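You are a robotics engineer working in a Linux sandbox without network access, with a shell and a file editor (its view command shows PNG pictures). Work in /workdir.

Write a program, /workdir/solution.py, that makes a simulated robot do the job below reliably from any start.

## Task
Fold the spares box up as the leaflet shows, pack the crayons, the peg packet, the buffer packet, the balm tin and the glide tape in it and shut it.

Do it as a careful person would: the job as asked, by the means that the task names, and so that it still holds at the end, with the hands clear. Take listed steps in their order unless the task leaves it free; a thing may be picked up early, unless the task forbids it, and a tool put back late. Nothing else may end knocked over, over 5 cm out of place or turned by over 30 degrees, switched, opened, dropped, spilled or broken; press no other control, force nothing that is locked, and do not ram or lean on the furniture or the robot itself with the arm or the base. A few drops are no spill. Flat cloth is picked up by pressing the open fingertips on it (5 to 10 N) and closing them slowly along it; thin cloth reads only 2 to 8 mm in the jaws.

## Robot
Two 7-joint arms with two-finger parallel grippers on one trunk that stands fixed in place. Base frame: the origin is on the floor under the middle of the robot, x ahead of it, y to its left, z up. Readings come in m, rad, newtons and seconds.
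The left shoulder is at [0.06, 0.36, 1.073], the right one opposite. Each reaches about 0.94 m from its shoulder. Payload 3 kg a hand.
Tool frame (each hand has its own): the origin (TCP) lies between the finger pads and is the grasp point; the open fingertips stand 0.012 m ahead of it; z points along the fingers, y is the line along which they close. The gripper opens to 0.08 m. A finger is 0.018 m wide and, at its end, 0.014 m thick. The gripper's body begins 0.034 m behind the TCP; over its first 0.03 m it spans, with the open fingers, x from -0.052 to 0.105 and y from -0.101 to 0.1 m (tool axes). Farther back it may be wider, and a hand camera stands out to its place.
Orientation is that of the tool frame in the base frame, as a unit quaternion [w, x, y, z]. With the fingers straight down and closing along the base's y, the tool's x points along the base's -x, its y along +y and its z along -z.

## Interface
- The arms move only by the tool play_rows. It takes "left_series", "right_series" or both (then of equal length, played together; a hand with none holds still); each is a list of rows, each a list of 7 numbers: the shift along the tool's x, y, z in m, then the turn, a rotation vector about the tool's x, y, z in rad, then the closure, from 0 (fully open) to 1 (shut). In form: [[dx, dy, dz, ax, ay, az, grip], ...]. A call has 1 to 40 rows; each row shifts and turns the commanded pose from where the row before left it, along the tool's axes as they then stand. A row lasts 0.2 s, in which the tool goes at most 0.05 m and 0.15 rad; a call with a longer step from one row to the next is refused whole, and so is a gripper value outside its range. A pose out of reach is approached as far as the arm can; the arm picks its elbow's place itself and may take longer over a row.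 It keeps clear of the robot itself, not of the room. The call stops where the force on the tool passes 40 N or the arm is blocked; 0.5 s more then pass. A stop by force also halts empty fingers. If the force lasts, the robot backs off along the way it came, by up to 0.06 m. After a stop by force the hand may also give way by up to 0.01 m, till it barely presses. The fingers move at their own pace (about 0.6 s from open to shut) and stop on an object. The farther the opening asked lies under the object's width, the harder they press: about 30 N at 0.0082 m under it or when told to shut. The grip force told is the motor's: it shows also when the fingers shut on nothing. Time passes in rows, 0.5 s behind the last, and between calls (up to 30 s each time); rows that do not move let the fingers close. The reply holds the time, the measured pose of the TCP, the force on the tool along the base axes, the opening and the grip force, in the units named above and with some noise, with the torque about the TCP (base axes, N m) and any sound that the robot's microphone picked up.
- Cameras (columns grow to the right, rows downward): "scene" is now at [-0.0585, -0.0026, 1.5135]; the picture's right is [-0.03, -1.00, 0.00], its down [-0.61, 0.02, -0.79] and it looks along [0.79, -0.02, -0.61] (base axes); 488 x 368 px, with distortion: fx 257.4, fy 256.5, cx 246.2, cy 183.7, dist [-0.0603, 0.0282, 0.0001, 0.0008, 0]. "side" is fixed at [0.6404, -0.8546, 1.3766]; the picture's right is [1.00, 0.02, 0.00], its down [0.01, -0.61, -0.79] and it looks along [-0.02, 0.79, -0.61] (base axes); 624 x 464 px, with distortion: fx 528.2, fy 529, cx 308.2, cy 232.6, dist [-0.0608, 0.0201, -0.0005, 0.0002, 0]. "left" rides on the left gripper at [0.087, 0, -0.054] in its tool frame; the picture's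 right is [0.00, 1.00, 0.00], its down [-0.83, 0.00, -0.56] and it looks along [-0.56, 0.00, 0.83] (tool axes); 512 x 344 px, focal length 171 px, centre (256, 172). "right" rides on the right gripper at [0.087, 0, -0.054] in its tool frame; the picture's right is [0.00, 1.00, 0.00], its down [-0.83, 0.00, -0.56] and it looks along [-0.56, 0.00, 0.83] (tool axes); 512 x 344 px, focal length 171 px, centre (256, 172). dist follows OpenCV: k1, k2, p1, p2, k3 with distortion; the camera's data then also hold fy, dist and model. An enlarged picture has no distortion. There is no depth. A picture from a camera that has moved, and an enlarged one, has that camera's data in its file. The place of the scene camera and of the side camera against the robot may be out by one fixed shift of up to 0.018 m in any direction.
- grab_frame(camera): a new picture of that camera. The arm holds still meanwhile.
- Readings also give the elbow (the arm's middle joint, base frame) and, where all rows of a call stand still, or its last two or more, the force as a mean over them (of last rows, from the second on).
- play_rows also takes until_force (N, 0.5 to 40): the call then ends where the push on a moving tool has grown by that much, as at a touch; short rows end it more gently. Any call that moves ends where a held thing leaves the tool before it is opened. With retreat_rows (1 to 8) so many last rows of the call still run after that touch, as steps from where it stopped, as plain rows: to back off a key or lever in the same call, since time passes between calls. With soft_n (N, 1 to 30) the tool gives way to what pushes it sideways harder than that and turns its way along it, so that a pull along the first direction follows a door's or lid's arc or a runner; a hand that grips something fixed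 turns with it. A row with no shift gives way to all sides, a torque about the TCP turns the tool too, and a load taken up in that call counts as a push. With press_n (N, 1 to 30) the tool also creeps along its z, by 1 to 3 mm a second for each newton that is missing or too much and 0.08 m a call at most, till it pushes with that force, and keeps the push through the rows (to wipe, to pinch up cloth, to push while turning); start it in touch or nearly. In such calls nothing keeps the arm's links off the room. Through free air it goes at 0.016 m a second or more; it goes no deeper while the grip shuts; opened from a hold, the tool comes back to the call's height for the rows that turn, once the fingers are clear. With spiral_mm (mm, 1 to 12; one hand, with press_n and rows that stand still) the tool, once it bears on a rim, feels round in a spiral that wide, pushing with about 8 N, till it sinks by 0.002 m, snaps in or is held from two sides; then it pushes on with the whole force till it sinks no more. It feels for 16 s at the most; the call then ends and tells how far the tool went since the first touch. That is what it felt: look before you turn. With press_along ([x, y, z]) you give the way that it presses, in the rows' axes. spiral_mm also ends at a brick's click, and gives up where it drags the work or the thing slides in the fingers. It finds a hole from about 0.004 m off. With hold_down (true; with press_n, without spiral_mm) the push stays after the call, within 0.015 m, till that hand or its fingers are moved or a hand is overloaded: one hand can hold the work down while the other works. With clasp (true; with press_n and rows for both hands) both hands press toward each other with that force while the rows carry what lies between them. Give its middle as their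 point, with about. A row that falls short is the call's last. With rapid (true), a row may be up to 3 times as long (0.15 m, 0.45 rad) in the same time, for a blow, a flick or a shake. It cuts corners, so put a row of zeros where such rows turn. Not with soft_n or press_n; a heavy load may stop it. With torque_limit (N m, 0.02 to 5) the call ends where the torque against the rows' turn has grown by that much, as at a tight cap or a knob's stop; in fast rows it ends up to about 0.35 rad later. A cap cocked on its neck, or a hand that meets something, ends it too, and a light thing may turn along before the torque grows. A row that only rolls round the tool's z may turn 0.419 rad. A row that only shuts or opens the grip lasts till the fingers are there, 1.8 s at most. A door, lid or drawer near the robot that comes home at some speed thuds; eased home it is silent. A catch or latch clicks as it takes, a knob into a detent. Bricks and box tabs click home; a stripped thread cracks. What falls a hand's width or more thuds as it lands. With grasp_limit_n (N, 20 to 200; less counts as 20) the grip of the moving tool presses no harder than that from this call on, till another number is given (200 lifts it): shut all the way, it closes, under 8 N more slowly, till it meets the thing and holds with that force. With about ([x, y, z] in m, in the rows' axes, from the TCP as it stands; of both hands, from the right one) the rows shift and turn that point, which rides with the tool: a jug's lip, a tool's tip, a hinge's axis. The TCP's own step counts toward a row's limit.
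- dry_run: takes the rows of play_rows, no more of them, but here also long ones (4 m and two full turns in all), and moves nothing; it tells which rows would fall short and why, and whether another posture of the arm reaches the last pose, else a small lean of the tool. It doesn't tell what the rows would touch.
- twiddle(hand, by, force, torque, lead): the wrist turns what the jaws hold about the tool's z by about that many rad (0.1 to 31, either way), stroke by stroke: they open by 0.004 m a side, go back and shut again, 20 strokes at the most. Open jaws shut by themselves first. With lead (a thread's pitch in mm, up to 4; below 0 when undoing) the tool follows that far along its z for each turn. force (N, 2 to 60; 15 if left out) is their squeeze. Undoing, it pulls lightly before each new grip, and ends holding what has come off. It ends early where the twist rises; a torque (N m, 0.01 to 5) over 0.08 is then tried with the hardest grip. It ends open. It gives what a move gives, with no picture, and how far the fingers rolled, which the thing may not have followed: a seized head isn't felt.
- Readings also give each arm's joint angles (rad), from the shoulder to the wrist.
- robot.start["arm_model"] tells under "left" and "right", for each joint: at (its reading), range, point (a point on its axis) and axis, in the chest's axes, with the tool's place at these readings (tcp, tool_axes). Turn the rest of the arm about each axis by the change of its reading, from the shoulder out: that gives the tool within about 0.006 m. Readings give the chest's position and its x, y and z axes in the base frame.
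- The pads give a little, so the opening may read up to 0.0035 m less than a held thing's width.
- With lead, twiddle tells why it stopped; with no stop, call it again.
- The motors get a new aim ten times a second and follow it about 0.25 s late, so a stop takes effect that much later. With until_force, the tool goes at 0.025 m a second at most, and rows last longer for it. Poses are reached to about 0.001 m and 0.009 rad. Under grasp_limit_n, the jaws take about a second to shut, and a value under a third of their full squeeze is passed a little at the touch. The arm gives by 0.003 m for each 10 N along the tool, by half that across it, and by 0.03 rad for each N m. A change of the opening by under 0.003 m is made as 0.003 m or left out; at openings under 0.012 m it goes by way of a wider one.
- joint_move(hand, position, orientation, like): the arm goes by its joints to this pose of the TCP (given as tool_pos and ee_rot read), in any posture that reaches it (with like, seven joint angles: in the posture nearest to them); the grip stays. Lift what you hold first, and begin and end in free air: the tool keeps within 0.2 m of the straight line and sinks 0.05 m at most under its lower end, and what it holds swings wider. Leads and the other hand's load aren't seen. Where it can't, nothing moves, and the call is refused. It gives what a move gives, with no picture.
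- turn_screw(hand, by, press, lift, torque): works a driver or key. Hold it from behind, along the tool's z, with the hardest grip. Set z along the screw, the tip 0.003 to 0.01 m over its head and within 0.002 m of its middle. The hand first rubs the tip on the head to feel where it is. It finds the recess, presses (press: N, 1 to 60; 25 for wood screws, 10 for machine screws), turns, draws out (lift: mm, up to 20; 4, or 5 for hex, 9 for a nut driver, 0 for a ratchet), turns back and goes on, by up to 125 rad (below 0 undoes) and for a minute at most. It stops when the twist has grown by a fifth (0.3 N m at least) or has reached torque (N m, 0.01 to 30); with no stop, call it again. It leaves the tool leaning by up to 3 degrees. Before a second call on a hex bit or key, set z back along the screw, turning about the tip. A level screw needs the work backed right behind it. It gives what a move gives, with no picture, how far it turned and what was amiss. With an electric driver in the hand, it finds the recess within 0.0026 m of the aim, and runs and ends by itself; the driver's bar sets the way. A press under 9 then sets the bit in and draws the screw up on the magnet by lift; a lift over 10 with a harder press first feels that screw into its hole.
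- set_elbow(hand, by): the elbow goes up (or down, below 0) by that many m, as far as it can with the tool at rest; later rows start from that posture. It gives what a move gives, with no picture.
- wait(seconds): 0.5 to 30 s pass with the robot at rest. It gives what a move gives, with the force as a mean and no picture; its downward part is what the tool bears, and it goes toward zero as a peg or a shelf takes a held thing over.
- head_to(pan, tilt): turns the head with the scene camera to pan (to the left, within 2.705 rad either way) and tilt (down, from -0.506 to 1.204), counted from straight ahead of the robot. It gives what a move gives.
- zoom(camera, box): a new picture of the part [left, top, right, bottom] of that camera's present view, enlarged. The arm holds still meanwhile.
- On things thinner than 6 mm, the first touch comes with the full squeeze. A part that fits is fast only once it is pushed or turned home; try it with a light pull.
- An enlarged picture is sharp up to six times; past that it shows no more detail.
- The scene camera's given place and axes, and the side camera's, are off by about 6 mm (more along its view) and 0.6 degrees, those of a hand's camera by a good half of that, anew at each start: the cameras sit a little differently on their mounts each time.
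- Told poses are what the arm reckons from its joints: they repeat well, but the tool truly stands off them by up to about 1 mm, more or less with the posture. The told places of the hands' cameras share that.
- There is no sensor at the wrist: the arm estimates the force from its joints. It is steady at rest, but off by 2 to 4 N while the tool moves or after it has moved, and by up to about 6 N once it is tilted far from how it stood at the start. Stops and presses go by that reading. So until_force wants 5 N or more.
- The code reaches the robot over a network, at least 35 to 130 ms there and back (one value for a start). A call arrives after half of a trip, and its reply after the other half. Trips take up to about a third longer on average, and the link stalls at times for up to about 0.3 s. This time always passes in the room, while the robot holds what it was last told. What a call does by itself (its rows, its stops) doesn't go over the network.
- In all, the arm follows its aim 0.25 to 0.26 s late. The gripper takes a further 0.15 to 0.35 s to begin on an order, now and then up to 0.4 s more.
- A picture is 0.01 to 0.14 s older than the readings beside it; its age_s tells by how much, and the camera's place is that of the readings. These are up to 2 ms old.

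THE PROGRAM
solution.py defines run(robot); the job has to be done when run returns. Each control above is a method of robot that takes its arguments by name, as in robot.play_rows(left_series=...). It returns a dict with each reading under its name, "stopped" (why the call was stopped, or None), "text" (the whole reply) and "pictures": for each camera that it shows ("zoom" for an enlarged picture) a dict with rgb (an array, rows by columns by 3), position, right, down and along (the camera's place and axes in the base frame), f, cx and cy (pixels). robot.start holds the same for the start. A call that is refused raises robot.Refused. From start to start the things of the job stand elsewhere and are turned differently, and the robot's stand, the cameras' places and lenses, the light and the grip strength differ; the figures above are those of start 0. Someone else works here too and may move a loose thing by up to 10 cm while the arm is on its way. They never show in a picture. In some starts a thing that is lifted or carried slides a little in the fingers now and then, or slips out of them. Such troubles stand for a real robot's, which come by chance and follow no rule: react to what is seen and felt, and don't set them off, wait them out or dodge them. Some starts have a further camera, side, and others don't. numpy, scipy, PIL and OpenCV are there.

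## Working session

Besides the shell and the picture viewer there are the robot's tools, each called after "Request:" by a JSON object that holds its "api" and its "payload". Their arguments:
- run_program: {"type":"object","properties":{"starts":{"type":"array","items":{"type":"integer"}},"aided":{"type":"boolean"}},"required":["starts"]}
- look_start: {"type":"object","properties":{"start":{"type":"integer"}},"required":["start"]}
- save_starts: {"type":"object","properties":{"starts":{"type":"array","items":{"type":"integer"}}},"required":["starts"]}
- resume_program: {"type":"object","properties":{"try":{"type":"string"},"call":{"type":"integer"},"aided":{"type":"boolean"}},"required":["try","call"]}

Start 0 reads:
time_s: 0.0
left_tool_pos: [0.5106, 0.151, 1.0098]
left_ee_rot: [0.0, 0.001, 1.0, 0.0]
left_ft_force: [0.0, 0.0, 0.0]
left_wrist_torque: [0.0, 0.0, 0.0]
left_width: 0.08
left_gripper_force: 0.1
left_joint angles: [0.346, -0.077, 0.087, 2.328, 0.009, 0.89, 0.426]
left_elbow: [0.1121, 0.3341, 1.3937]
right_tool_pos: [0.4793, -0.2522, 1.0588]
right_ee_rot: [0.001, 0.001, 1.0, 0.0]
right_ft_force: [0.0, 0.0, 0.0]
right_wrist_torque: [0.0, 0.0, 0.0]
right_width: 0.08
right_gripper_force: 0.1
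right_joint angles: [0.103, -0.333, 0.141, 2.457, 0.054, 1.014, 0.209]
right_elbow: [0.0318, -0.3511, 1.3979]
chest position: [0.0, -0.0, 1.073]
chest axes: [[1.0, -0.0004, 0.0], [0.0004, 1.0, 0.0], [0.0, 0.0, 1.0]]
head pan, tilt: [-0.024, 0.654]
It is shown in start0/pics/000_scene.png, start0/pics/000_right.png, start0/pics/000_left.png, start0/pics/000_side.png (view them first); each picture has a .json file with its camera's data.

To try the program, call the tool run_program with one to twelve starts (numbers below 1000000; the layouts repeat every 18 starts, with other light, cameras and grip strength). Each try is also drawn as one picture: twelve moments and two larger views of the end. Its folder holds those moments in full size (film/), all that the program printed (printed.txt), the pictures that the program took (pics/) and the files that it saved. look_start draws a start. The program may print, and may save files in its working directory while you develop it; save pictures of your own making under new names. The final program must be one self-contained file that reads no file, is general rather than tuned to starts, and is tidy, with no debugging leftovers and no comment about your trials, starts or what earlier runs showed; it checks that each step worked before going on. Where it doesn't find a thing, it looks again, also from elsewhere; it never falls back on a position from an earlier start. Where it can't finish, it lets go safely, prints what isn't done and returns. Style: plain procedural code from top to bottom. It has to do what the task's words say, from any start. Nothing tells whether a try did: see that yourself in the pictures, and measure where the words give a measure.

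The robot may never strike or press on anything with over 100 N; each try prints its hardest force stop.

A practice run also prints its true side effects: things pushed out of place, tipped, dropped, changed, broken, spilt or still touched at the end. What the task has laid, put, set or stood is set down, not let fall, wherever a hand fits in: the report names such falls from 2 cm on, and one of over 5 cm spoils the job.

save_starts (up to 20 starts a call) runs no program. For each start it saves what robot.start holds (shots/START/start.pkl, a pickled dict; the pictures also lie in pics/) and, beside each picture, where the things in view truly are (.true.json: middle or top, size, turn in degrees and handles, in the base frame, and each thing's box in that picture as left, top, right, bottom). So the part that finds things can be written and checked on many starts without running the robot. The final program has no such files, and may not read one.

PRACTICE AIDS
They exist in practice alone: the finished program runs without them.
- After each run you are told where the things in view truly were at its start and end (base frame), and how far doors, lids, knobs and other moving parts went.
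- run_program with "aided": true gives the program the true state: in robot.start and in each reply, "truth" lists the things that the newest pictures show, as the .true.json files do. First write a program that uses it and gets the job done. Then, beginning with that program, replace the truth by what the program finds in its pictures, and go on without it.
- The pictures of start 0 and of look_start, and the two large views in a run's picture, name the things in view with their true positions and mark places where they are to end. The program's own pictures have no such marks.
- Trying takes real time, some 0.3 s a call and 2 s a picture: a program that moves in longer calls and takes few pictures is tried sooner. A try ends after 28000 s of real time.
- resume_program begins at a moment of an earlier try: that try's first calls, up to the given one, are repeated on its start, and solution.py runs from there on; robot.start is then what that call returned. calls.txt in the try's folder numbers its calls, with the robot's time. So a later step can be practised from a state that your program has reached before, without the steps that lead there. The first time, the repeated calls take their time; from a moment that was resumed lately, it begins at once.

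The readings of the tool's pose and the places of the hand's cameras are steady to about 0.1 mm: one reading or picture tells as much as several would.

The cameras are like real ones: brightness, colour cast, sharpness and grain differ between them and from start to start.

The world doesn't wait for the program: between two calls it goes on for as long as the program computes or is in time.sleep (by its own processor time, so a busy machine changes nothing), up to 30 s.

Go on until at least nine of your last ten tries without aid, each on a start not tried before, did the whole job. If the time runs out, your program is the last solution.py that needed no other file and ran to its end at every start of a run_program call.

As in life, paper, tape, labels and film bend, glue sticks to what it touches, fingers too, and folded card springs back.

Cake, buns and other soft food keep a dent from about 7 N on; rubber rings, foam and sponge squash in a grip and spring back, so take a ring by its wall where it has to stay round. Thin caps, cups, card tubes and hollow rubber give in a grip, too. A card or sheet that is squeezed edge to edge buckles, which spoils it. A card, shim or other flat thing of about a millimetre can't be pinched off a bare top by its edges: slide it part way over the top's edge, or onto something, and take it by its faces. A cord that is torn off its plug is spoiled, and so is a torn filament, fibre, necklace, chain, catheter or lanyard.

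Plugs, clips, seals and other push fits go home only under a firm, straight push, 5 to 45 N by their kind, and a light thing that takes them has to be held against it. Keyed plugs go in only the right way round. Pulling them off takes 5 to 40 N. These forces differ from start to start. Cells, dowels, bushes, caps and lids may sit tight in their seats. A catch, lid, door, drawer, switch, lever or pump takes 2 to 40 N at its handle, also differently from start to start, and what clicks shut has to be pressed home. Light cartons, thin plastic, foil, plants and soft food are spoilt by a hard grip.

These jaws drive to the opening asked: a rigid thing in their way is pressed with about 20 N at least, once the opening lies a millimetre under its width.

```bash
cd /workdir; ls -laR . | head -50; for f in start0/pics/*.json; do echo $f; cat $f; echo; done; nproc; free -g; python3 -V
```

```text
.:
total 16
drwxr-xr-x  4 agent agent 4096 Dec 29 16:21 .
drwxr-xr-x 22 root  root  4096 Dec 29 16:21 ..
drwxr-xr-x  2 agent agent 4096 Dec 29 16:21 pics
drwxr-xr-x  3 agent agent 4096 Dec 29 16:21 start0

./pics:
total 8
drwxr-xr-x 2 agent agent 4096 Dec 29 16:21 .
drwxr-xr-x 4 agent agent 4096 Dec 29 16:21 ..

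./start0:
total 12
drwxr-xr-x 3 agent agent 4096 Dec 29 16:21 .
drwxr-xr-x 4 agent agent 4096 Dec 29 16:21 ..
drwxr-xr-x 2 agent agent 4096 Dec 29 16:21 pics

./start0/pics:
total 1264
drwxr-xr-x 2 agent agent   4096 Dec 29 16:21 .
drwxr-xr-x 3 agent agent   4096 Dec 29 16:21 ..
-rw-r--r-- 1 agent agent    197 Jan  1  1970 000_left.json
-rw-r--r-- 1 agent agent 290504 Jan  1  1970 000_left.png
-rw-r--r-- 1 agent agent    197 Jan  1  1970 000_right.json
-rw-r--r-- 1 agent agent 277436 Jan  1  1970 000_right.png
-rw-r--r-- 1 agent agent    277 Jan  1  1970 000_scene.json
-rw-r--r-- 1 agent agent 308417 Jan  1  1970 000_scene.png
-rw-r--r-- 1 agent agent    276 Jan  1  1970 000_side.json
-rw-r--r-- 1 agent agent 387913 Jan  1  1970 000_side.png
start0/pics/000_left.json
{"position": [0.4246, 0.1507, 1.0633], "right": [0.0005, 1.0, -0.0002], "down": [0.8264, -0.0003, 0.5632], "along": [0.5632, -0.0004, -0.8264], "f": 171.0, "cx": 256.0, "cy": 172.0, "age_s": 0.041}
start0/pics/000_right.json
{"position": [0.3944, -0.2513, 1.1116], "right": [0.0001, 1.0, -0.0007], "down": [0.8257, 0.0003, 0.5641], "along": [0.5641, -0.0006, -0.8257], "f": 171.0, "cx": 256.0, "cy": 172.0, "age_s": 0.046}
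start0/pics/000_scene.json
{"position": [-0.0585, -0.0026, 1.5135], "right": [-0.0253, -0.9997, 0.0], "down": [-0.6084, 0.0154, -0.7935], "along": [0.7933, -0.02, -0.6085], "f": 257.4, "cx": 246.2, "cy": 183.7, "fy": 256.5, "dist": [-0.0603, 0.0282, 0.0001, 0.0008, 0], "model": "radial", "age_s": 0.027}
start0/pics/000_side.json
{"position": [0.6404, -0.8546, 1.3766], "right": [0.9998, 0.0193, 0.0], "down": [0.0118, -0.6115, -0.7912], "along": [-0.0153, 0.791, -0.6116], "f": 528.2, "cx": 308.2, "cy": 232.6, "fy": 529.0, "dist": [-0.0608, 0.0201, -0.0005, 0.0002, 0], "model": "radial", "age_s": 0.042}
2
               total        used        free      shared  buff/cache   available
Mem:               3           0           3           0           0           3
Swap:              0           0           0
Python 3.13.15
```

View /workdir/start0/pics/000_scene.png

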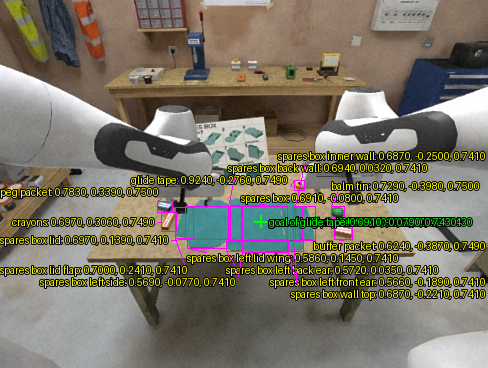

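View /workdir/start0/pics/000_right.png

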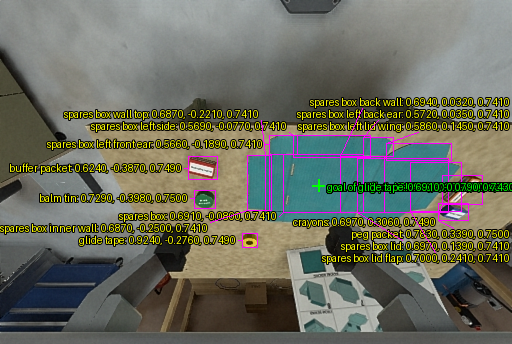

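View /workdir/start0/pics/000_left.png

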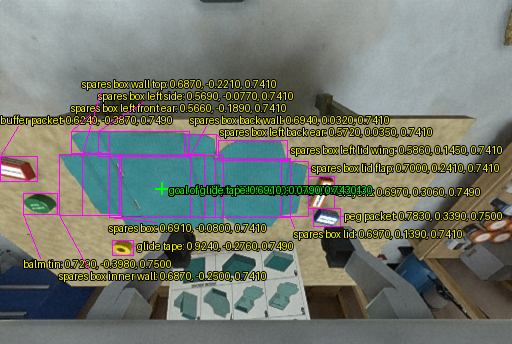

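View /workdir/start0/pics/000_side.png

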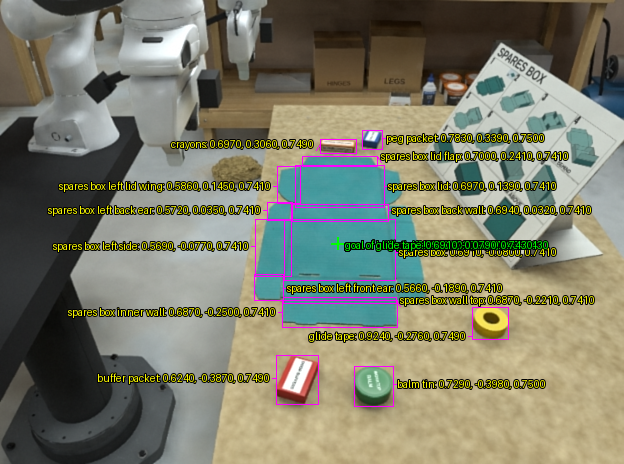

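Request:
{"api": "save_starts", "payload": {"starts": [0,1,2,3,4,5,6,7,8,9,10,11,12,13,14,15,16,17]}}

```text
shots/0: start.pkl, pics/000_scene.true.json, pics/000_right.true.json, pics/000_left.true.json, pics/000_side.true.json
shots/1: start.pkl, pics/000_scene.true.json, pics/000_right.true.json, pics/000_left.true.json, pics/000_side.true.json
shots/2: start.pkl, pics/000_scene.true.json, pics/000_right.true.json, pics/000_left.true.json, pics/000_side.true.json
shots/3: start.pkl, pics/000_scene.true.json, pics/000_right.true.json, pics/000_left.true.json, pics/000_side.true.json
shots/4: start.pkl, pics/000_scene.true.json, pics/000_right.true.json, pics/000_left.true.json, pics/000_side.true.json
shots/5: start.pkl, pics/000_scene.true.json, pics/000_right.true.json, pics/000_left.true.json, pics/000_side.true.json
shots/6: start.pkl, pics/000_scene.true.json, pics/000_right.true.json, pics/000_left.true.json, pics/000_side.true.json
shots/7: start.pkl, pics/000_scene.true.json, pics/000_right.true.json, pics/000_left.true.json, pics/000_side.true.json
shots/8: start.pkl, pics/000_scene.true.json, pics/000_right.true.json, pics/000_left.true.json, pics/000_side.true.json
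shots/9: start.pkl, pics/000_scene.true.json, pics/000_right.true.json, pics/000_left.true.json, pics/000_side.true.json
shots/10: start.pkl, pics/000_scene.true.json, pics/000_right.true.json, pics/000_left.true.json, pics/000_side.true.json
shots/11: start.pkl, pics/000_scene.true.json, pics/000_right.true.json, pics/000_left.true.json, pics/000_side.true.json
shots/12: start.pkl, pics/000_scene.true.json, pics/000_right.true.json, pics/000_left.true.json, pics/000_side.true.json
shots/13: start.pkl, pics/000_scene.true.json, pics/000_right.true.json, pics/000_left.true.json, pics/000_side.true.json
shots/14: start.pkl, pics/000_scene.true.json, pics/000_right.true.json, pics/000_left.true.json, pics/000_side.true.json
shots/15: start.pkl, pics/000_scene.true.json, pics/000_right.true.json, pics/000_left.true.json, pics/000_side.true.json
shots/16: start.pkl, pics/000_scene.true.json, pics/000_right.true.json, pics/000_left.true.json, pics/000_side.true.json
shots/17: start.pkl, pics/000_scene.true.json, pics/000_right.true.json, pics/000_left.true.json, pics/000_side.true.json
```

```bash
cd /workdir; ls shots/0 shots/0/pics; cat shots/0/pics/000_side.true.json; echo; python3 -c "
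import pickle
d=pickle.load(open('shots/0/start.pkl','rb'))
for k,v in d.items():
    if k=='pictures':
        for c,p in v.items(): print(c,{a:(b.shape if a=='rgb' else b) for a,b in p.items()})
    else: print(k,':',v)
"; pip list 2>/dev/null
```

```text
shots/0:
pics
start.pkl

shots/0/pics:
000_left.json
000_left.png
000_left.true.json
000_right.json
000_right.png
000_right.true.json
000_scene.json
000_scene.png
000_scene.true.json
000_side.json
000_side.png
000_side.true.json
{"time_s": 0.0, "things": [{"name": "spares box", "centre": [0.691, -0.08, 0.741], "size": [0.193, 0.173, 0.003], "yaw": -2.0, "tilt": 0, "foot_top_z": [0.74, 0.743], "box": [284, 219, 395, 280]}, {"name": "crayons", "centre": [0.697, 0.306, 0.749], "size": [0.085, 0.03, 0.018], "yaw": -9.0, "tilt": 0, "foot_top_z": [0.74, 0.758], "box": [320, 139, 356, 153]}, {"name": "spares box inside", "top": [0.691, -0.079, 0.743], "size": [0.166, 0.136], "yaw": -2.0}, {"name": "peg packet", "centre": [0.783, 0.339, 0.75], "size": [0.055, 0.038, 0.02], "yaw": -107.0, "tilt": 0, "foot_top_z": [0.74, 0.76], "box": [362, 130, 382, 149]}, {"name": "buffer packet", "centre": [0.624, -0.387, 0.749], "size": [0.062, 0.042, 0.018], "yaw": -107.0, "tilt": 0, "foot_top_z": [0.74, 0.758], "box": [276, 355, 318, 404]}, {"name": "balm tin", "centre": [0.729, -0.398, 0.75], "size": [0.053, 0.053, 0.021], "yaw": -85.0, "tilt": 0, "foot_top_z": [0.74, 0.761], "box": [354, 366, 393, 406]}, {"name": "glide tape", "centre": [0.924, -0.276, 0.749], "size": [0.052, 0.052, 0.019], "yaw": -65.0, "tilt": 0, "foot_top_z": [0.74, 0.759], "box": [472, 307, 508, 339]}, {"name": "spares box left lid wing", "centre": [0.586, 0.145, 0.741], "handles": [[0.571, 0.157, 0.741]], "moves": "turns", "axis": [0.03, 1.0, 0.0], "pivot": [0.605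, 0.141, 0.741], "now": 0.0, "shut_open": [90.0, 0.0], "box": [277, 166, 300, 203]}, {"name": "spares box left back ear", "centre": [0.572, 0.035, 0.741], "handles": [[0.583, 0.056, 0.741]], "moves": "turns", "axis": [1.0, -0.03, 0.0], "pivot": [0.571, 0.006, 0.741], "now": 0.0, "shut_open": [90.0, 0.0], "box": [267, 202, 292, 220]}, {"name": "spares box lid", "centre": [0.697, 0.139, 0.741], "moves": "turns", "axis": [1.0, -0.03, 0.0], "pivot": [0.695, 0.057, 0.741], "now": 0.0, "shut_open": [90.0, 0.0], "box": [295, 165, 384, 207]}, {"name": "spares box left front ear", "centre": [0.566, -0.189, 0.741], "handles": [[0.576, -0.212, 0.741]], "moves": "turns", "axis": [-1.0, 0.03, 0.0], "pivot": [0.566, -0.16, 0.741], "now": -0.0, "shut_open": [90.0, 0.0], "box": [254, 274, 283, 300]}, {"name": "spares box lid flap", "centre": [0.7, 0.241, 0.741], "handles": [[0.701, 0.255, 0.741]], "moves": "turns", "axis": [1.0, -0.03, 0.0], "pivot": [0.7, 0.22, 0.741], "now": 0.0, "shut_open": [90.0, 0.0], "box": [302, 156, 377, 166]}, {"name": "spares box back wall", "centre": [0.694, 0.032, 0.741], "moves": "turns", "axis": [1.0, -0.03, 0.0], "pivot": [0.694, 0.006, 0.741], "now": -0.0, "shut_open": [90.0, 0.0], "box": [291, 204, 388, 221]}, {"name": "spares box left side", "centre": [0.569, -0.077, 0.741], "moves": "turns", "axis": [0.03, 1.0, 0.0], "pivot": [0.595, -0.078, 0.741], "now": 0.0, "shut_open": [90.0, 0.0], "box": [255, 219, 291, 276]}, {"name": "spares box inner wall", "centre": [0.687, -0.25, 0.741], "handles": [[0.686, -0.267, 0.741]], "moves": "turns", "axis": [-1.0, 0.03, 0.0], "pivot": [0.687, -0.225, 0.741], "now": -0.0, "shut_open": [90.0, 0.0], "box": [282, 300, 397, 327]}, {"name": "spares box wall top", "centre": [0.687, -0.221, 0.741], "moves": "turns", "axis":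 [-1.0, 0.03, 0.0], "pivot": [0.688, -0.218, 0.741], "now": -0.0, "shut_open": [90.0, 0.0], "box": [283, 297, 396, 303]}]}
stopped : None
text : time_s: 0.0
left_tool_pos: [0.5106, 0.151, 1.0098]
left_ee_rot: [0.0, 0.001, 1.0, 0.0]
left_ft_force: [0.0, 0.0, 0.0]
left_wrist_torque: [0.0, 0.0, 0.0]
left_width: 0.08
left_gripper_force: 0.1
left_joint angles: [0.346, -0.077, 0.087, 2.328, 0.009, 0.89, 0.426]
left_elbow: [0.1121, 0.3341, 1.3937]
right_tool_pos: [0.4793, -0.2522, 1.0588]
right_ee_rot: [0.001, 0.001, 1.0, 0.0]
right_ft_force: [0.0, 0.0, 0.0]
right_wrist_torque: [0.0, 0.0, 0.0]
right_width: 0.08
right_gripper_force: 0.1
right_joint angles: [0.103, -0.333, 0.141, 2.457, 0.054, 1.014, 0.209]
right_elbow: [0.0318, -0.3511, 1.3979]
chest position: [0.0, -0.0, 1.073]
chest axes: [[1.0, -0.0004, 0.0], [0.0004, 1.0, 0.0], [0.0, 0.0, 1.0]]
head pan, tilt: [-0.024, 0.654]
time_s : 0.0
left_tool_pos : [0.5106, 0.151, 1.0098]
left_ee_rot : [0.0, 0.001, 1.0, 0.0]
left_ft_force : [0.0, 0.0, 0.0]
left_wrist_torque : [0.0, 0.0, 0.0]
left_width : 0.08
left_gripper_force : 0.1
left_joint angles : [0.346, -0.077, 0.087, 2.328, 0.009, 0.89, 0.426]
left_elbow : [0.1121, 0.3341, 1.3937]
right_tool_pos : [0.4793, -0.2522, 1.0588]
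right_ee_rot : [0.001, 0.001, 1.0, 0.0]
right_ft_force : [0.0, 0.0, 0.0]
right_wrist_torque : [0.0, 0.0, 0.0]
right_width : 0.08
right_gripper_force : 0.1
right_joint angles : [0.103, -0.333, 0.141, 2.457, 0.054, 1.014, 0.209]
right_elbow : [0.0318, -0.3511, 1.3979]
chest position : [0.0, -0.0, 1.073]
chest axes : [[1.0, -0.0004, 0.0], [0.0004, 1.0, 0.0], [0.0, 0.0, 1.0]]
head pan, tilt : [-0.024, 0.654]
scene {'position': array([-0.0585, -0.0026,  1.5135]), 'right': array([-0.0253, -0.9997,  0.    ]), 'down': array([-0.6084,  0.0154, -0.7935]), 'along': array([ 0.7933, -0.02  , -0.6085]), 'f': 257.4, 'cx': 246.2, 'cy': 183.7, 'fy': 256.5, 'dist': array([-0.0603,  0.0282,  0.0001,  0.0008,  0.    ]), 'model': 'radial', 'age_s': 0.027, 'rgb': (368, 488, 3)}
right {'position': array([ 0.3944, -0.2513,  1.1116]), 'right': array([ 1.e-04,  1.e+00, -7.e-04]), 'down': array([8.257e-01, 3.000e-04, 5.641e-01]), 'along': array([ 5.641e-01, -6.000e-04, -8.257e-01]), 'f': 171.0, 'cx': 256.0, 'cy': 172.0, 'age_s': 0.046, 'rgb': (344, 512, 3)}
left {'position': array([0.4246, 0.1507, 1.0633]), 'right': array([ 5.e-04,  1.e+00, -2.e-04]), 'down': array([ 8.264e-01, -3.000e-04,  5.632e-01]), 'along': array([ 5.632e-01, -4.000e-04, -8.264e-01]), 'f': 171.0, 'cx': 256.0, 'cy': 172.0, 'age_s': 0.041, 'rgb': (344, 512, 3)}
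side {'position': array([ 0.6404, -0.8546,  1.3766]), 'right': array([0.9998, 0.0193, 0.    ]), 'down': array([ 0.0118, -0.6115, -0.7912]), 'along': array([-0.0153,  0.791 , -0.6116]), 'f': 528.2, 'cx': 308.2, 'cy': 232.6, 'fy': 529.0, 'dist': array([-0.0608,  0.0201, -0.0005,  0.0002,  0.    ]), 'model': 'radial', 'age_s': 0.042, 'rgb': (464, 624, 3)}
arm_model : {'left': {'at': [0.3454, -0.07679, 0.08796, 2.32809, 0.00855, 0.88977, 0.42673], 'range': [[-2.86234, 2.86234], [-1.72788, 1.72788], [-2.86234, 2.86234], [0.10472, 3.03687], [-2.86234, 2.86234], [-0.57596, 3.12414], [-3.64774, 2.07694]], 'point': [[0.06, 0.36, 0.0], [0.06, 0.36, 0.0], [0.0372, 0.3682, 0.3151], [0.1118, 0.3337, 0.3214], [0.4303, 0.1877, 0.1438], [0.4303, 0.1877, 0.1438], [0.5104, 0.1512, 0.0368]], 'axis': [[0.0, 0.0, -1.0], [0.3385, 0.941, 0.0], [0.0722, -0.026, -0.997], [0.4197, 0.9077, 0.0067], [-0.7071, 0.3223, 0.6294], [0.4148, 0.9099, 0.0001], [-0.0003, 0.0, 1.0]], 'slides': [False, False, False, False, False, False, False], 'tcp': [0.5104, 0.1512, -0.0632], 'tool_axes': [[-1.0, 0.0011, -0.0003], [0.0011, 1.0, 0.0], [0.0003, 0.0, -1.0]]}, 'right': {'at': [0.10315, -0.33388, 0.14207, 2.4576, 0.05411, 1.01456, 0.20961], 'range': [[-2.86234, 2.86234], [-1.72788, 1.72788], [-2.86234, 2.86234], [0.10472, 3.03687], [-2.86234, 2.86234], [-0.57596, 3.12414], [-3.64774, 2.07694]], 'point': [[0.06, -0.36, 0.0], [0.06, -0.36, 0.0], [-0.043, -0.3707, 0.2986], [0.0325, -0.3511, 0.3253], [0.3933, -0.2701, 0.1929], [0.3933, -0.2701, 0.1929], [0.4795, -0.2519, 0.0859]], 'axis': [[0.0, 0.0, 1.0], [-0.1029, 0.9947, 0.0], [-0.3259, -0.0337, 0.9448], [-0.235, 0.9709, -0.0464], [0.8313, 0.176, -0.5272], [-0.2074, 0.9783, -0.0005], [0.001, -0.0003, -1.0]], 'slides': [False, False, False, False, False, False, False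], 'tcp': [0.4796, -0.2519, -0.0141], 'tool_axes': [[-1.0, 0.0007, -0.001], [0.0007, 1.0, -0.0003], [0.001, -0.0003, -1.0]]}}
```

```bash
cd /workdir; python3 -c "
import json,glob,pickle
for s in range(18):
    d=pickle.load(open(f'shots/{s}/start.pkl','rb'))
    th={}
    for f in glob.glob(f'shots/{s}/pics/*.true.json'):
        for t in json.load(open(f))['things']: th[t['name']]=t
    print('start',s,list(d['pictures']),d['left_tool_pos'],d['right_tool_pos'],d['chest position'],d['head pan, tilt'])
    for n,t in th.items():
        if 'size' in t: print('   ',n,t.get('centre',t.get('top')),t['size'],t['yaw'])
    print('   ',[n for n,t in th.items() if 'size' not in t], th['spares box lid']['centre'])
"; python3 -c "
import numpy,scipy,cv2,PIL;print(numpy.__version__,scipy.__version__,cv2.__version__,PIL.__version__)
import matplotlib" ; python3 -c "import mujoco"
```

```text
start 0 ['scene', 'right', 'left', 'side'] [0.5106, 0.151, 1.0098] [0.4793, -0.2522, 1.0588] [0.0, -0.0, 1.073] [-0.024, 0.654]
    spares box [0.691, -0.08, 0.741] [0.193, 0.173, 0.003] -2.0
    crayons [0.697, 0.306, 0.749] [0.085, 0.03, 0.018] -9.0
    spares box inside [0.691, -0.079, 0.743] [0.166, 0.136] -2.0
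    peg packet [0.783, 0.339, 0.75] [0.055, 0.038, 0.02] -107.0
    buffer packet [0.624, -0.387, 0.749] [0.062, 0.042, 0.018] -107.0
    balm tin [0.729, -0.398, 0.75] [0.053, 0.053, 0.021] -85.0
    glide tape [0.924, -0.276, 0.749] [0.052, 0.052, 0.019] -65.0
    ['spares box left lid wing', 'spares box left back ear', 'spares box lid', 'spares box left front ear', 'spares box lid flap', 'spares box back wall', 'spares box left side', 'spares box inner wall', 'spares box wall top'] [0.697, 0.139, 0.741]
start 1 ['scene', 'right', 'left', 'side'] [0.5807, 0.1903, 1.0313] [0.4611, -0.2515, 1.0739] [-0.0002, 0.0001, 1.0731] [0.045, 0.585]
    spares box [0.689, -0.085, 0.741] [0.193, 0.173, 0.003] -9.0
    crayons [0.694, 0.361, 0.749] [0.085, 0.03, 0.018] -16.0
    spares box inside [0.69, -0.083, 0.743] [0.166, 0.136] -9.0
    peg packet [0.845, 0.332, 0.75] [0.055, 0.038, 0.02] -101.0
    buffer packet [0.605, -0.398, 0.749] [0.062, 0.042, 0.018] -88.0
    balm tin [0.724, -0.396, 0.75] [0.053, 0.053, 0.021] -78.0
    glide tape [0.859, -0.374, 0.749] [0.052, 0.052, 0.019] -84.0
    ['spares box left lid wing', 'spares box left back ear', 'spares box lid', 'spares box lid flap', 'spares box left front ear', 'spares box back wall', 'spares box left side', 'spares box inner wall', 'spares box wall top'] [0.725, 0.131, 0.741]
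start 2 ['scene', 'right', 'left', 'side'] [0.6662, 0.1976, 0.9888] [0.4762, -0.3402, 1.017] [0.0, -0.0001, 1.0731] [-0.105, 0.77]
    spares box [0.697, -0.125, 0.741] [0.193, 0.173, 0.003] 2.0
    crayons [0.639, 0.299, 0.749] [0.085, 0.03, 0.018] 6.0
    spares box inside [0.697, -0.123, 0.743] [0.166, 0.136] 2.0
    peg packet [0.811, 0.279, 0.75] [0.055, 0.038, 0.02] -116.0
    buffer packet [0.607, -0.393, 0.749] [0.062, 0.042, 0.018] -69.0
    balm tin [0.718, -0.372, 0.75] [0.053, 0.053, 0.021] -72.0
    glide tape [0.816, -0.428, 0.749] [0.052, 0.052, 0.019] -102.0
    ['spares box lid flap', 'spares box lid', 'spares box left lid wing', 'spares box right lid wing', 'spares box left front ear', 'spares box back wall', 'spares box left back ear', 'spares box right back ear', 'spares box inner wall'] [0.691, 0.094, 0.741]
start 3 ['scene', 'right', 'left', 'side'] [0.6509, 0.1871, 1.0153] [0.5668, -0.3416, 1.0158] [-0.0, -0.0001, 1.0728] [-0.045, 0.745]
    spares box [0.704, -0.096, 0.741] [0.193, 0.173, 0.003] 10.0
    crayons [0.773, 0.361, 0.749] [0.085, 0.03, 0.018] -9.0
    spares box inside [0.703, -0.094, 0.743] [0.166, 0.136] 10.0
    peg packet [0.825, 0.271, 0.75] [0.055, 0.038, 0.02] -44.0
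    buffer packet [0.599, -0.388, 0.749] [0.062, 0.042, 0.018] -117.0
    balm tin [0.735, -0.393, 0.75] [0.053, 0.053, 0.021] -52.0
    glide tape [0.938, -0.289, 0.749] [0.052, 0.052, 0.019] -115.0
    ['spares box lid flap', 'spares box lid', 'spares box left front ear', 'spares box left lid wing', 'spares box right lid wing', 'spares box back wall', 'spares box inner wall', 'spares box wall top', 'spares box front wall'] [0.666, 0.12, 0.741]
start 4 ['scene', 'right', 'left', 'side'] [0.5645, 0.1798, 1.016] [0.5357, -0.2484, 0.9946] [0.0, -0.0, 1.0729] [-0.019, 0.764]
    spares box [0.715, -0.099, 0.741] [0.193, 0.173, 0.003] 2.0
    crayons [0.679, 0.3, 0.749] [0.085, 0.03, 0.018] 12.0
    spares box inside [0.715, -0.097, 0.743] [0.166, 0.136] 2.0
    peg packet [0.84, 0.289, 0.75] [0.055, 0.038, 0.02] -74.0
    buffer packet [0.594, -0.396, 0.749] [0.062, 0.042, 0.018] -84.0
    balm tin [0.715, -0.377, 0.75] [0.053, 0.053, 0.021] -99.0
    glide tape [0.896, -0.306, 0.749] [0.052, 0.052, 0.019] -77.0
    ['spares box left front ear', 'spares box left lid wing', 'spares box left side', 'spares box lid flap', 'spares box wall top', 'spares box inner wall', 'spares box front wall', 'spares box lid', 'spares box left back ear'] [0.707, 0.121, 0.741]
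start 5 ['scene', 'right', 'left', 'side'] [0.5309, 0.1278, 1.0121] [0.3147, -0.6937, 0.9893] [-0.0, -0.0003, 1.0729] [-0.003, 0.744]
    spares box [0.726, -0.127, 0.741] [0.193, 0.173, 0.003] 12.0
    crayons [0.643, 0.333, 0.749] [0.085, 0.03, 0.018] -36.0
    spares box inside [0.726, -0.126, 0.743] [0.166, 0.136] 12.0
    peg packet [0.83, 0.302, 0.75] [0.055, 0.038, 0.02] -84.0
    buffer packet [0.633, -0.42, 0.749] [0.062, 0.042, 0.018] -123.0
    balm tin [0.726, -0.42, 0.75] [0.053, 0.053, 0.021] -57.0
    glide tape [0.836, -0.411, 0.749] [0.052, 0.052, 0.019] -99.0
    ['spares box left lid wing', 'spares box lid flap', 'spares box lid', 'spares box left back ear', 'spares box back wall', 'spares box right lid wing', 'spares box left side', 'spares box right back ear'] [0.681, 0.087, 0.741]
start 6 ['scene', 'right', 'left', 'side'] [0.6205, 0.1419, 0.9895] [0.3373, -0.6754, 1.0003] [0.0001, 0.0001, 1.073] [0.183, 0.677]
    spares box [0.7, -0.055, 0.741] [0.193, 0.173, 0.003] 5.0
    crayons [0.644, 0.359, 0.749] [0.085, 0.03, 0.018] -25.0
    spares box inside [0.7, -0.053, 0.743] [0.166, 0.136] 5.0
    peg packet [0.885, 0.285, 0.75] [0.055, 0.038, 0.02] -98.0
    buffer packet [0.591, -0.348, 0.749] [0.062, 0.042, 0.018] -82.0
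    balm tin [0.792, -0.304, 0.75] [0.053, 0.053, 0.021] -82.0
    glide tape [0.831, -0.409, 0.749] [0.052, 0.052, 0.019] -64.0
    ['spares box left lid wing', 'spares box lid', 'spares box left back ear', 'spares box back wall', 'spares box lid flap', 'spares box right lid wing', 'spares box right back ear', 'spares box left side', 'spares box right side'] [0.683, 0.164, 0.741]
start 7 ['scene', 'right', 'left', 'side'] [0.5535, 0.1052, 1.0578] [0.5484, -0.3621, 1.0595] [0.0, 0.0, 1.073] [-0.044, 0.771]
    spares box [0.701, -0.063, 0.741] [0.193, 0.173, 0.003] -11.0
    crayons [0.607, 0.269, 0.749] [0.085, 0.03, 0.018] 17.0
    spares box inside [0.701, -0.062, 0.743] [0.166, 0.136] -11.0
    peg packet [0.769, 0.369, 0.75] [0.055, 0.038, 0.02] -107.0
    buffer packet [0.581, -0.399, 0.749] [0.062, 0.042, 0.018] -119.0
    balm tin [0.734, -0.379, 0.75] [0.053, 0.053, 0.021] -53.0
    glide tape [0.845, -0.39, 0.749] [0.052, 0.052, 0.019] -103.0
    ['spares box left back ear', 'spares box left lid wing', 'spares box left side', 'spares box back wall', 'spares box inner wall', 'spares box lid', 'spares box wall top', 'spares box left front ear', 'spares box front wall'] [0.742, 0.152, 0.741]
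start 8 ['scene', 'right', 'left', 'side'] [0.5162, 0.104, 1.0679] [0.5761, -0.2988, 1.0729] [-0.0001, -0.0001, 1.073] [-0.122, 0.756]
    spares box [0.689, -0.125, 0.741] [0.193, 0.173, 0.003] 0.0
    crayons [0.798, 0.3, 0.749] [0.085, 0.03, 0.018] 0.0
    spares box inside [0.689, -0.123, 0.743] [0.166, 0.136] 0.0
    peg packet [0.828, 0.232, 0.75] [0.055, 0.038, 0.02] -95.0
    buffer packet [0.6, -0.415, 0.749] [0.062, 0.042, 0.018] -76.0
    balm tin [0.716, -0.412, 0.75] [0.053, 0.053, 0.021] -80.0
    glide tape [0.825, -0.359, 0.749] [0.052, 0.052, 0.019] -87.0
    ['spares box left lid wing', 'spares box left front ear', 'spares box inner wall', 'spares box left back ear', 'spares box wall top', 'spares box front wall', 'spares box lid', 'spares box left side', 'spares box lid flap'] [0.688, 0.095, 0.741]
start 9 ['scene', 'right', 'left', 'side'] [0.5923, 0.21, 1.0437] [0.6155, -0.3174, 1.0283] [-0.0001, 0.0001, 1.073] [-0.082, 0.74]
    spares box [0.683, -0.064, 0.741] [0.193, 0.173, 0.003] 4.0
    crayons [0.683, 0.358, 0.749] [0.085, 0.03, 0.018] 14.0
    spares box inside [0.683, -0.062, 0.743] [0.166, 0.136] 4.0
    peg packet [0.802, 0.342, 0.75] [0.055, 0.038, 0.02] -105.0
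    buffer packet [0.617, -0.389, 0.749] [0.062, 0.042, 0.018] -123.0
    balm tin [0.727, -0.374, 0.75] [0.053, 0.053, 0.021] -72.0
    glide tape [0.89, -0.404, 0.749] [0.052, 0.052, 0.019] -72.0
    ['spares box inner wall', 'spares box left lid wing', 'spares box lid flap', 'spares box lid', 'spares box wall top', 'spares box left front ear', 'spares box front wall', 'spares box left back ear', 'spares box back wall'] [0.667, 0.155, 0.741]
start 10 ['scene', 'right', 'left', 'side'] [0.5386, 0.1911, 0.9831] [0.6062, -0.2973, 1.0568] [0.0, -0.0001, 1.0731] [-0.105, 0.744]
    spares box [0.7, -0.141, 0.741] [0.193, 0.173, 0.003] 13.0
    crayons [0.633, 0.312, 0.749] [0.085, 0.03, 0.018] -14.0
    spares box inside [0.7, -0.139, 0.743] [0.166, 0.136] 13.0
    peg packet [0.859, 0.352, 0.75] [0.055, 0.038, 0.02] -85.0
    buffer packet [0.643, -0.421, 0.749] [0.062, 0.042, 0.018] -119.0
    balm tin [0.728, -0.405, 0.75] [0.053, 0.053, 0.021] -76.0
    glide tape [0.911, -0.278, 0.749] [0.052, 0.052, 0.019] -112.0
    ['spares box lid flap', 'spares box left lid wing', 'spares box lid', 'spares box left front ear', 'spares box right lid wing', 'spares box wall top', 'spares box front wall', 'spares box left side', 'spares box inner wall'] [0.651, 0.073, 0.741]
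start 11 ['scene', 'right', 'left', 'side'] [0.6741, 0.1334, 1.0301] [0.5458, -0.3764, 1.0309] [-0.0, 0.0, 1.073] [-0.035, 0.766]
    spares box [0.668, -0.16, 0.741] [0.193, 0.173, 0.003] -16.0
    crayons [0.639, 0.289, 0.749] [0.085, 0.03, 0.018] -32.0
    spares box inside [0.668, -0.158, 0.743] [0.166, 0.136] -16.0
    peg packet [0.804, 0.228, 0.75] [0.055, 0.038, 0.02] -54.0
    buffer packet [0.622, -0.429, 0.749] [0.062, 0.042, 0.018] -99.0
    balm tin [0.744, -0.441, 0.75] [0.053, 0.053, 0.021] -74.0
    glide tape [0.84, -0.312, 0.749] [0.052, 0.052, 0.019] -58.0
    ['spares box left lid wing', 'spares box lid flap', 'spares box inner wall', 'spares box lid', 'spares box wall top', 'spares box front wall', 'spares box left front ear', 'spares box left back ear', 'spares box back wall'] [0.729, 0.05, 0.741]
start 12 ['scene', 'right', 'left', 'side'] [0.6371, 0.1179, 1.039] [0.5173, -0.2861, 1.0247] [-0.0001, -0.0001, 1.073] [-0.082, 0.749]
    spares box [0.714, -0.144, 0.741] [0.193, 0.173, 0.003] 10.0
    crayons [0.655, 0.335, 0.749] [0.085, 0.03, 0.018] -45.0
    spares box inside [0.714, -0.143, 0.743] [0.166, 0.136] 10.0
    peg packet [0.798, 0.313, 0.75] [0.055, 0.038, 0.02] -80.0
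    buffer packet [0.588, -0.353, 0.749] [0.062, 0.042, 0.018] -112.0
    balm tin [0.719, -0.42, 0.75] [0.053, 0.053, 0.021] -82.0
    glide tape [0.914, -0.308, 0.749] [0.052, 0.052, 0.019] -84.0
    ['spares box left front ear', 'spares box lid flap', 'spares box lid', 'spares box left lid wing', 'spares box left side', 'spares box right lid wing', 'spares box back wall', 'spares box left back ear', 'spares box front wall'] [0.678, 0.072, 0.741]
start 13 ['scene', 'right', 'left', 'side'] [0.6423, 0.2316, 0.9841] [0.495, -0.2549, 1.0462] [0.0001, -0.0001, 1.073] [-0.033, 0.75]
    spares box [0.698, -0.117, 0.741] [0.193, 0.173, 0.003] 11.0
    crayons [0.646, 0.286, 0.749] [0.085, 0.03, 0.018] -10.0
    spares box inside [0.698, -0.115, 0.743] [0.166, 0.136] 11.0
    peg packet [0.774, 0.34, 0.75] [0.055, 0.038, 0.02] -104.0
    buffer packet [0.614, -0.402, 0.749] [0.062, 0.042, 0.018] -82.0
    balm tin [0.726, -0.417, 0.75] [0.053, 0.053, 0.021] -42.0
    glide tape [0.876, -0.289, 0.749] [0.052, 0.052, 0.019] -102.0
    ['spares box lid flap', 'spares box lid', 'spares box right lid wing', 'spares box left lid wing', 'spares box left front ear', 'spares box left side', 'spares box back wall', 'spares box right back ear', 'spares box left back ear'] [0.657, 0.099, 0.741]
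start 14 ['scene', 'right', 'left', 'side'] [0.5555, 0.1275, 1.0214] [0.5687, -0.2976, 1.0525] [0.0002, 0.0001, 1.0732] [-0.024, 0.812]
    spares box [0.675, -0.097, 0.741] [0.193, 0.173, 0.003] -3.0
    crayons [0.623, 0.34, 0.749] [0.085, 0.03, 0.018] -43.0
    spares box inside [0.675, -0.095, 0.743] [0.166, 0.136] -3.0
    peg packet [0.811, 0.361, 0.75] [0.055, 0.038, 0.02] -56.0
    buffer packet [0.574, -0.381, 0.749] [0.062, 0.042, 0.018] -78.0
    balm tin [0.727, -0.394, 0.75] [0.053, 0.053, 0.021] -71.0
    glide tape [0.909, -0.316, 0.749] [0.052, 0.052, 0.019] -127.0
    ['spares box left lid wing', 'spares box left back ear', 'spares box lid', 'spares box left front ear', 'spares box back wall', 'spares box inner wall', 'spares box lid flap', 'spares box wall top', 'spares box front wall'] [0.687, 0.122, 0.741]
start 15 ['scene', 'right', 'left', 'side'] [0.5734, 0.1619, 1.0716] [0.4733, -0.2413, 1.0762] [0.0, -0.0, 1.073] [-0.031, 0.74]
    spares box [0.702, -0.056, 0.741] [0.193, 0.173, 0.003] 8.0
    crayons [0.676, 0.362, 0.749] [0.085, 0.03, 0.018] -18.0
    spares box inside [0.702, -0.054, 0.743] [0.166, 0.136] 8.0
    peg packet [0.8, 0.354, 0.75] [0.055, 0.038, 0.02] -99.0
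    buffer packet [0.651, -0.436, 0.749] [0.062, 0.042, 0.018] -92.0
    balm tin [0.735, -0.39, 0.75] [0.053, 0.053, 0.021] -92.0
    glide tape [0.884, -0.393, 0.749] [0.052, 0.052, 0.019] -97.0
    ['spares box left lid wing', 'spares box lid', 'spares box left back ear', 'spares box lid flap', 'spares box left front ear', 'spares box back wall', 'spares box left side', 'spares box right lid wing', 'spares box right back ear'] [0.67, 0.161, 0.741]
start 16 ['scene', 'right', 'left', 'side'] [0.6268, 0.2058, 1.0119] [0.4824, -0.2995, 1.0419] [-0.0, 0.0001, 1.0729] [-0.054, 0.78]
    spares box [0.674, -0.128, 0.741] [0.193, 0.173, 0.003] -4.0
    crayons [0.682, 0.293, 0.749] [0.085, 0.03, 0.018] 20.0
    spares box inside [0.674, -0.127, 0.743] [0.166, 0.136] -4.0
    peg packet [0.819, 0.282, 0.75] [0.055, 0.038, 0.02] -60.0
    buffer packet [0.66, -0.389, 0.749] [0.062, 0.042, 0.018] -69.0
    balm tin [0.743, -0.393, 0.75] [0.053, 0.053, 0.021] -72.0
    glide tape [0.827, -0.337, 0.749] [0.052, 0.052, 0.019] -84.0
    ['spares box lid flap', 'spares box left lid wing', 'spares box lid', 'spares box left front ear', 'spares box right lid wing', 'spares box inner wall', 'spares box left back ear', 'spares box wall top', 'spares box back wall'] [0.689, 0.09, 0.741]
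start 17 ['scene', 'right', 'left', 'side'] [0.5206, 0.1699, 1.0796] [0.4413, -0.2765, 1.0142] [0.0002, 0.0, 1.0731] [0.024, 0.777]
    spares box [0.724, -0.138, 0.741] [0.193, 0.173, 0.003] 12.0
    crayons [0.616, 0.316, 0.749] [0.085, 0.03, 0.018] 8.0
    spares box inside [0.723, -0.137, 0.743] [0.166, 0.136] 12.0
    peg packet [0.777, 0.308, 0.75] [0.055, 0.038, 0.02] -76.0
    buffer packet [0.607, -0.398, 0.749] [0.062, 0.042, 0.018] -118.0
    balm tin [0.735, -0.375, 0.75] [0.053, 0.053, 0.021] -75.0
    glide tape [0.926, -0.282, 0.749] [0.052, 0.052, 0.019] -57.0
    ['spares box left front ear', 'spares box left side', 'spares box left lid wing', 'spares box lid flap', 'spares box left back ear', 'spares box lid', 'spares box front wall', 'spares box wall top', 'spares box inner wall'] [0.677, 0.076, 0.741]
2.3.5 1.16.1 4.12.0 12.3.0Traceback (most recent call last):
  File "<string>", line 3, in <module>
    import matplotlib
ModuleNotFoundError: No module named 'matplotlib'
```

```bash
cd /workdir; mkdir -p w; python3 -c "
from PIL import Image
im=Image.new('RGB',(488*4,368*5))
for s in range(18):
    im.paste(Image.open(f'shots/{s}/pics/000_scene.png'),((s%4)*488,(s//4)*368))
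im.save('w/all_scene.png')
"
```

```text
(no output)
```

View /workdir/w/all_scene.png

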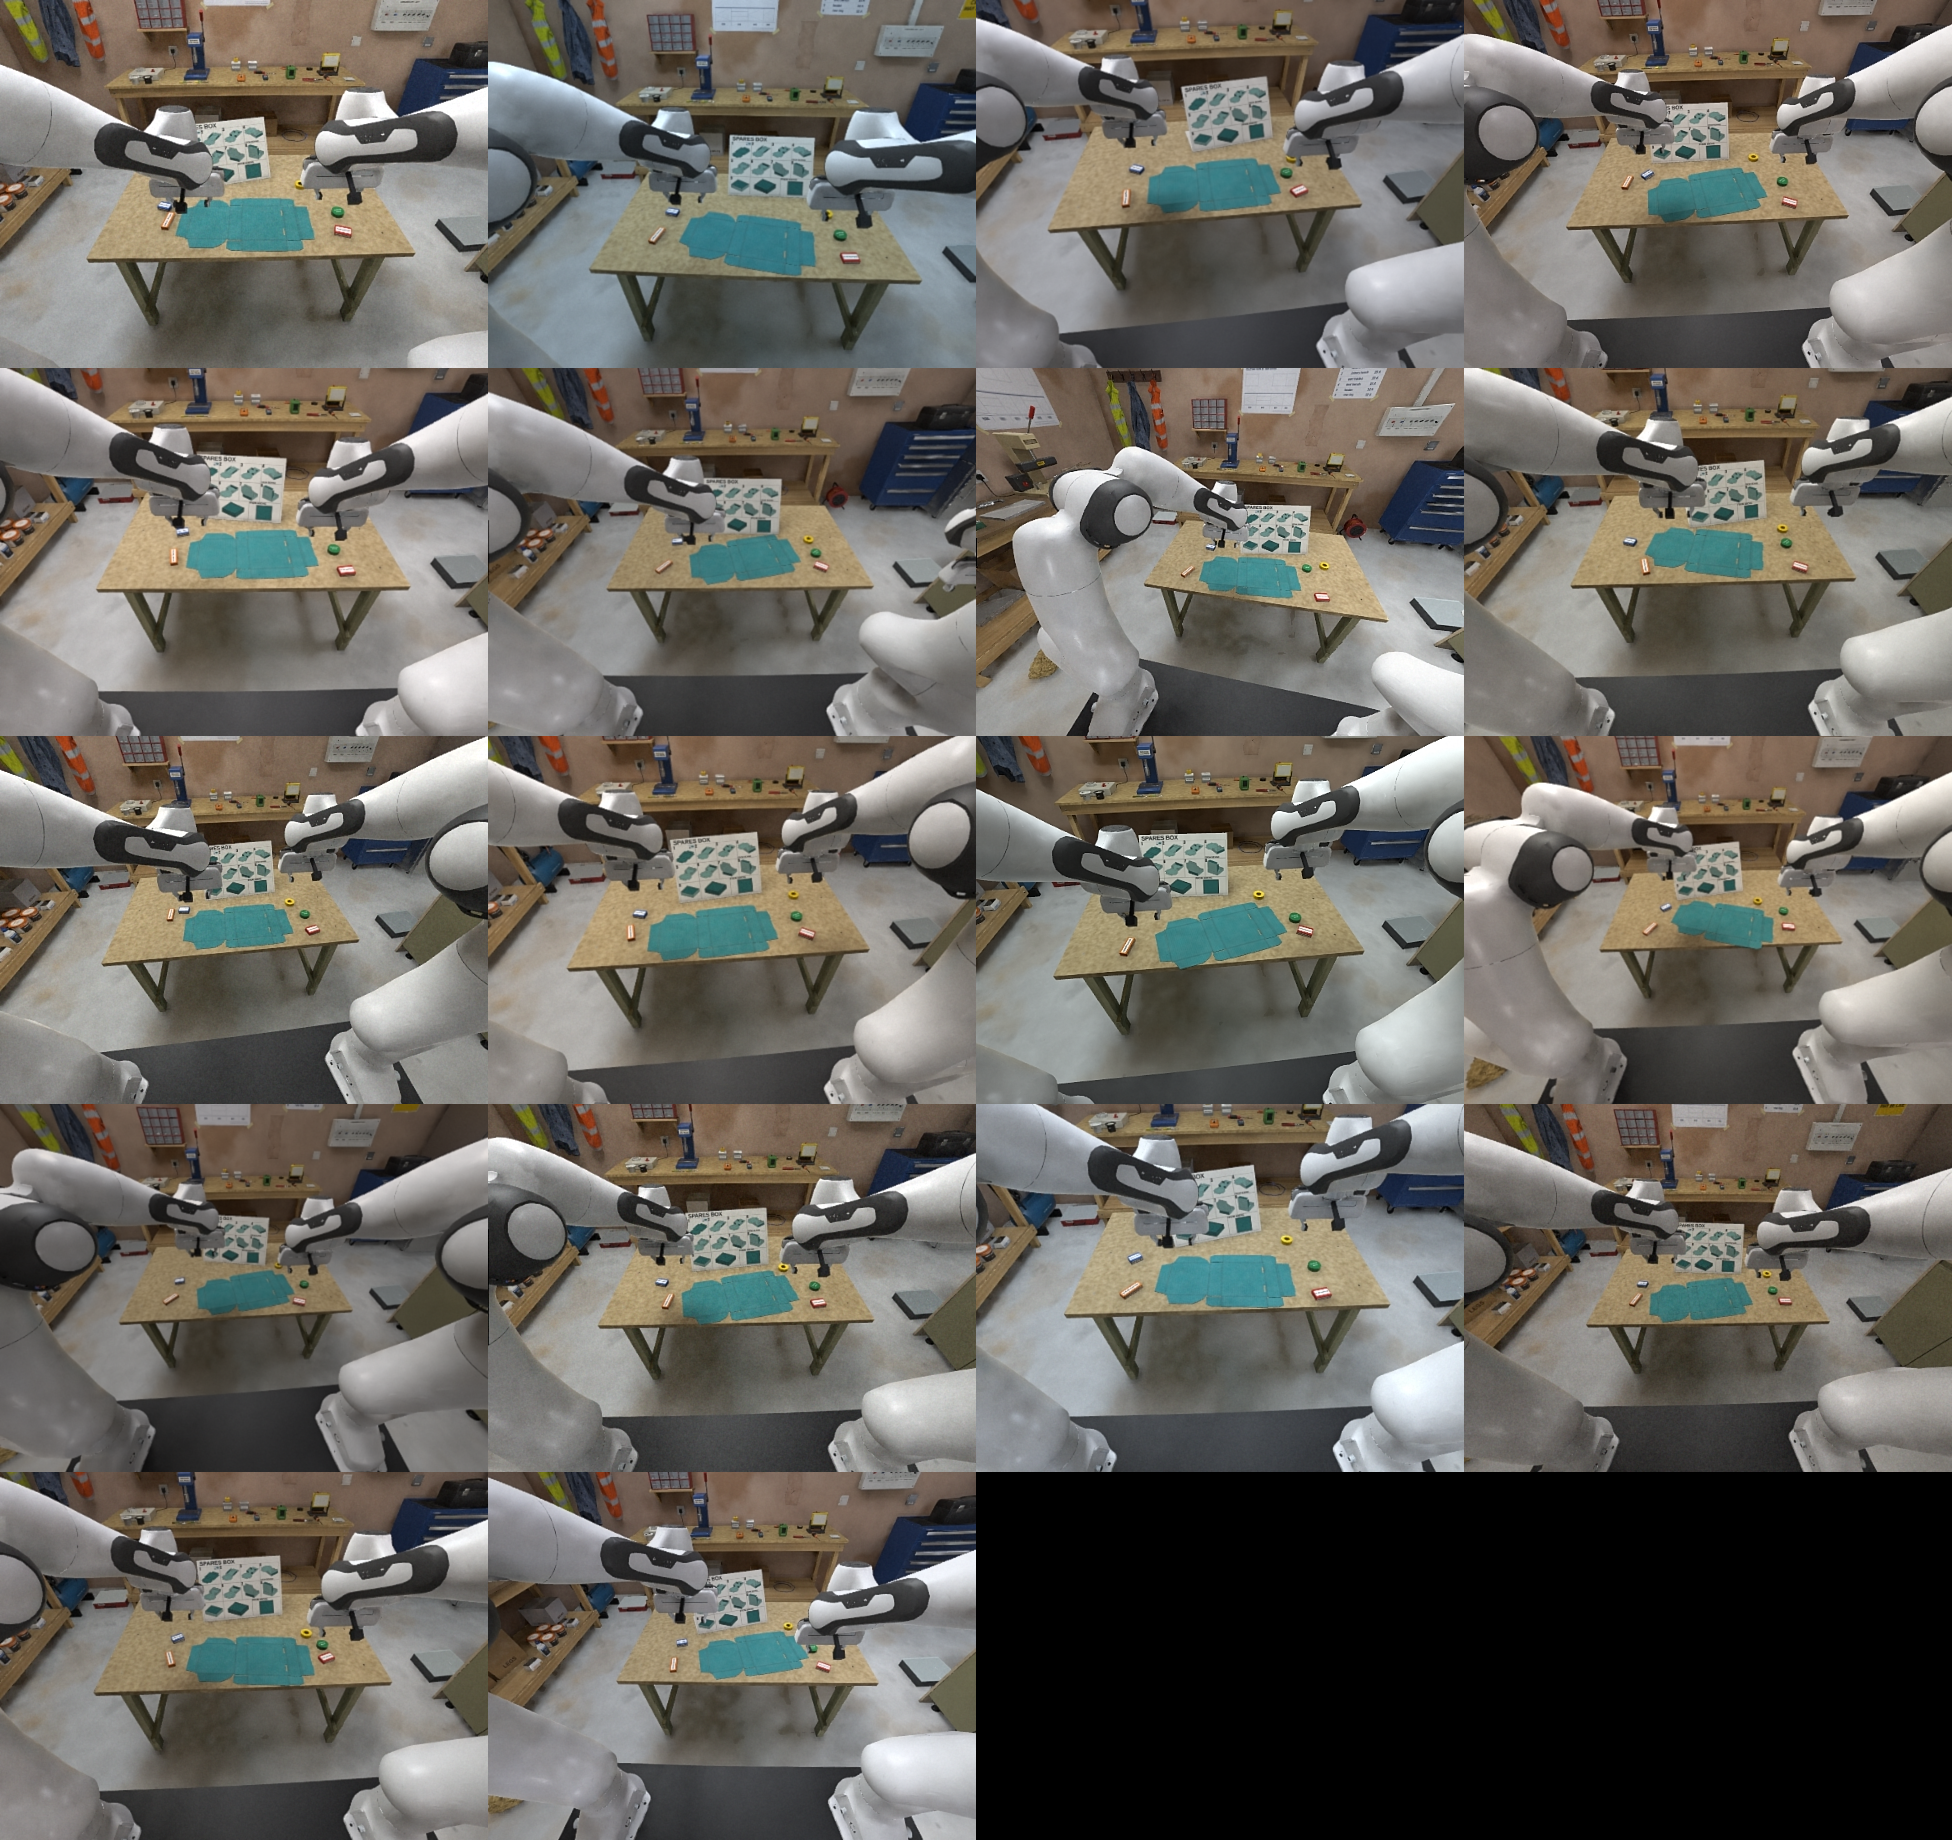

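```bash
cd /workdir; python3 -c "import mujoco; print(mujoco.__version__)"; cat > solution.py <<'E'
import numpy as np
def run(robot):
    r=robot.zoom(camera='scene',box=[200,70,300,150])
    print(r['text']); print(r.keys())
    r=robot.zoom(camera='scene',box=[205,75,255,115])
    r=robot.zoom(camera='scene',box=[245,75,295,115])
    r=robot.zoom(camera='scene',box=[205,110,255,150])
    r=robot.zoom(camera='scene',box=[245,110,295,150])
    r=robot.zoom(camera='scene',box=[160,140,320,230])
    r=robot.zoom(camera='side',box=[220,130,460,350])
    for t in r['truth']: print(t)
E
```

```text
3.10.0
```

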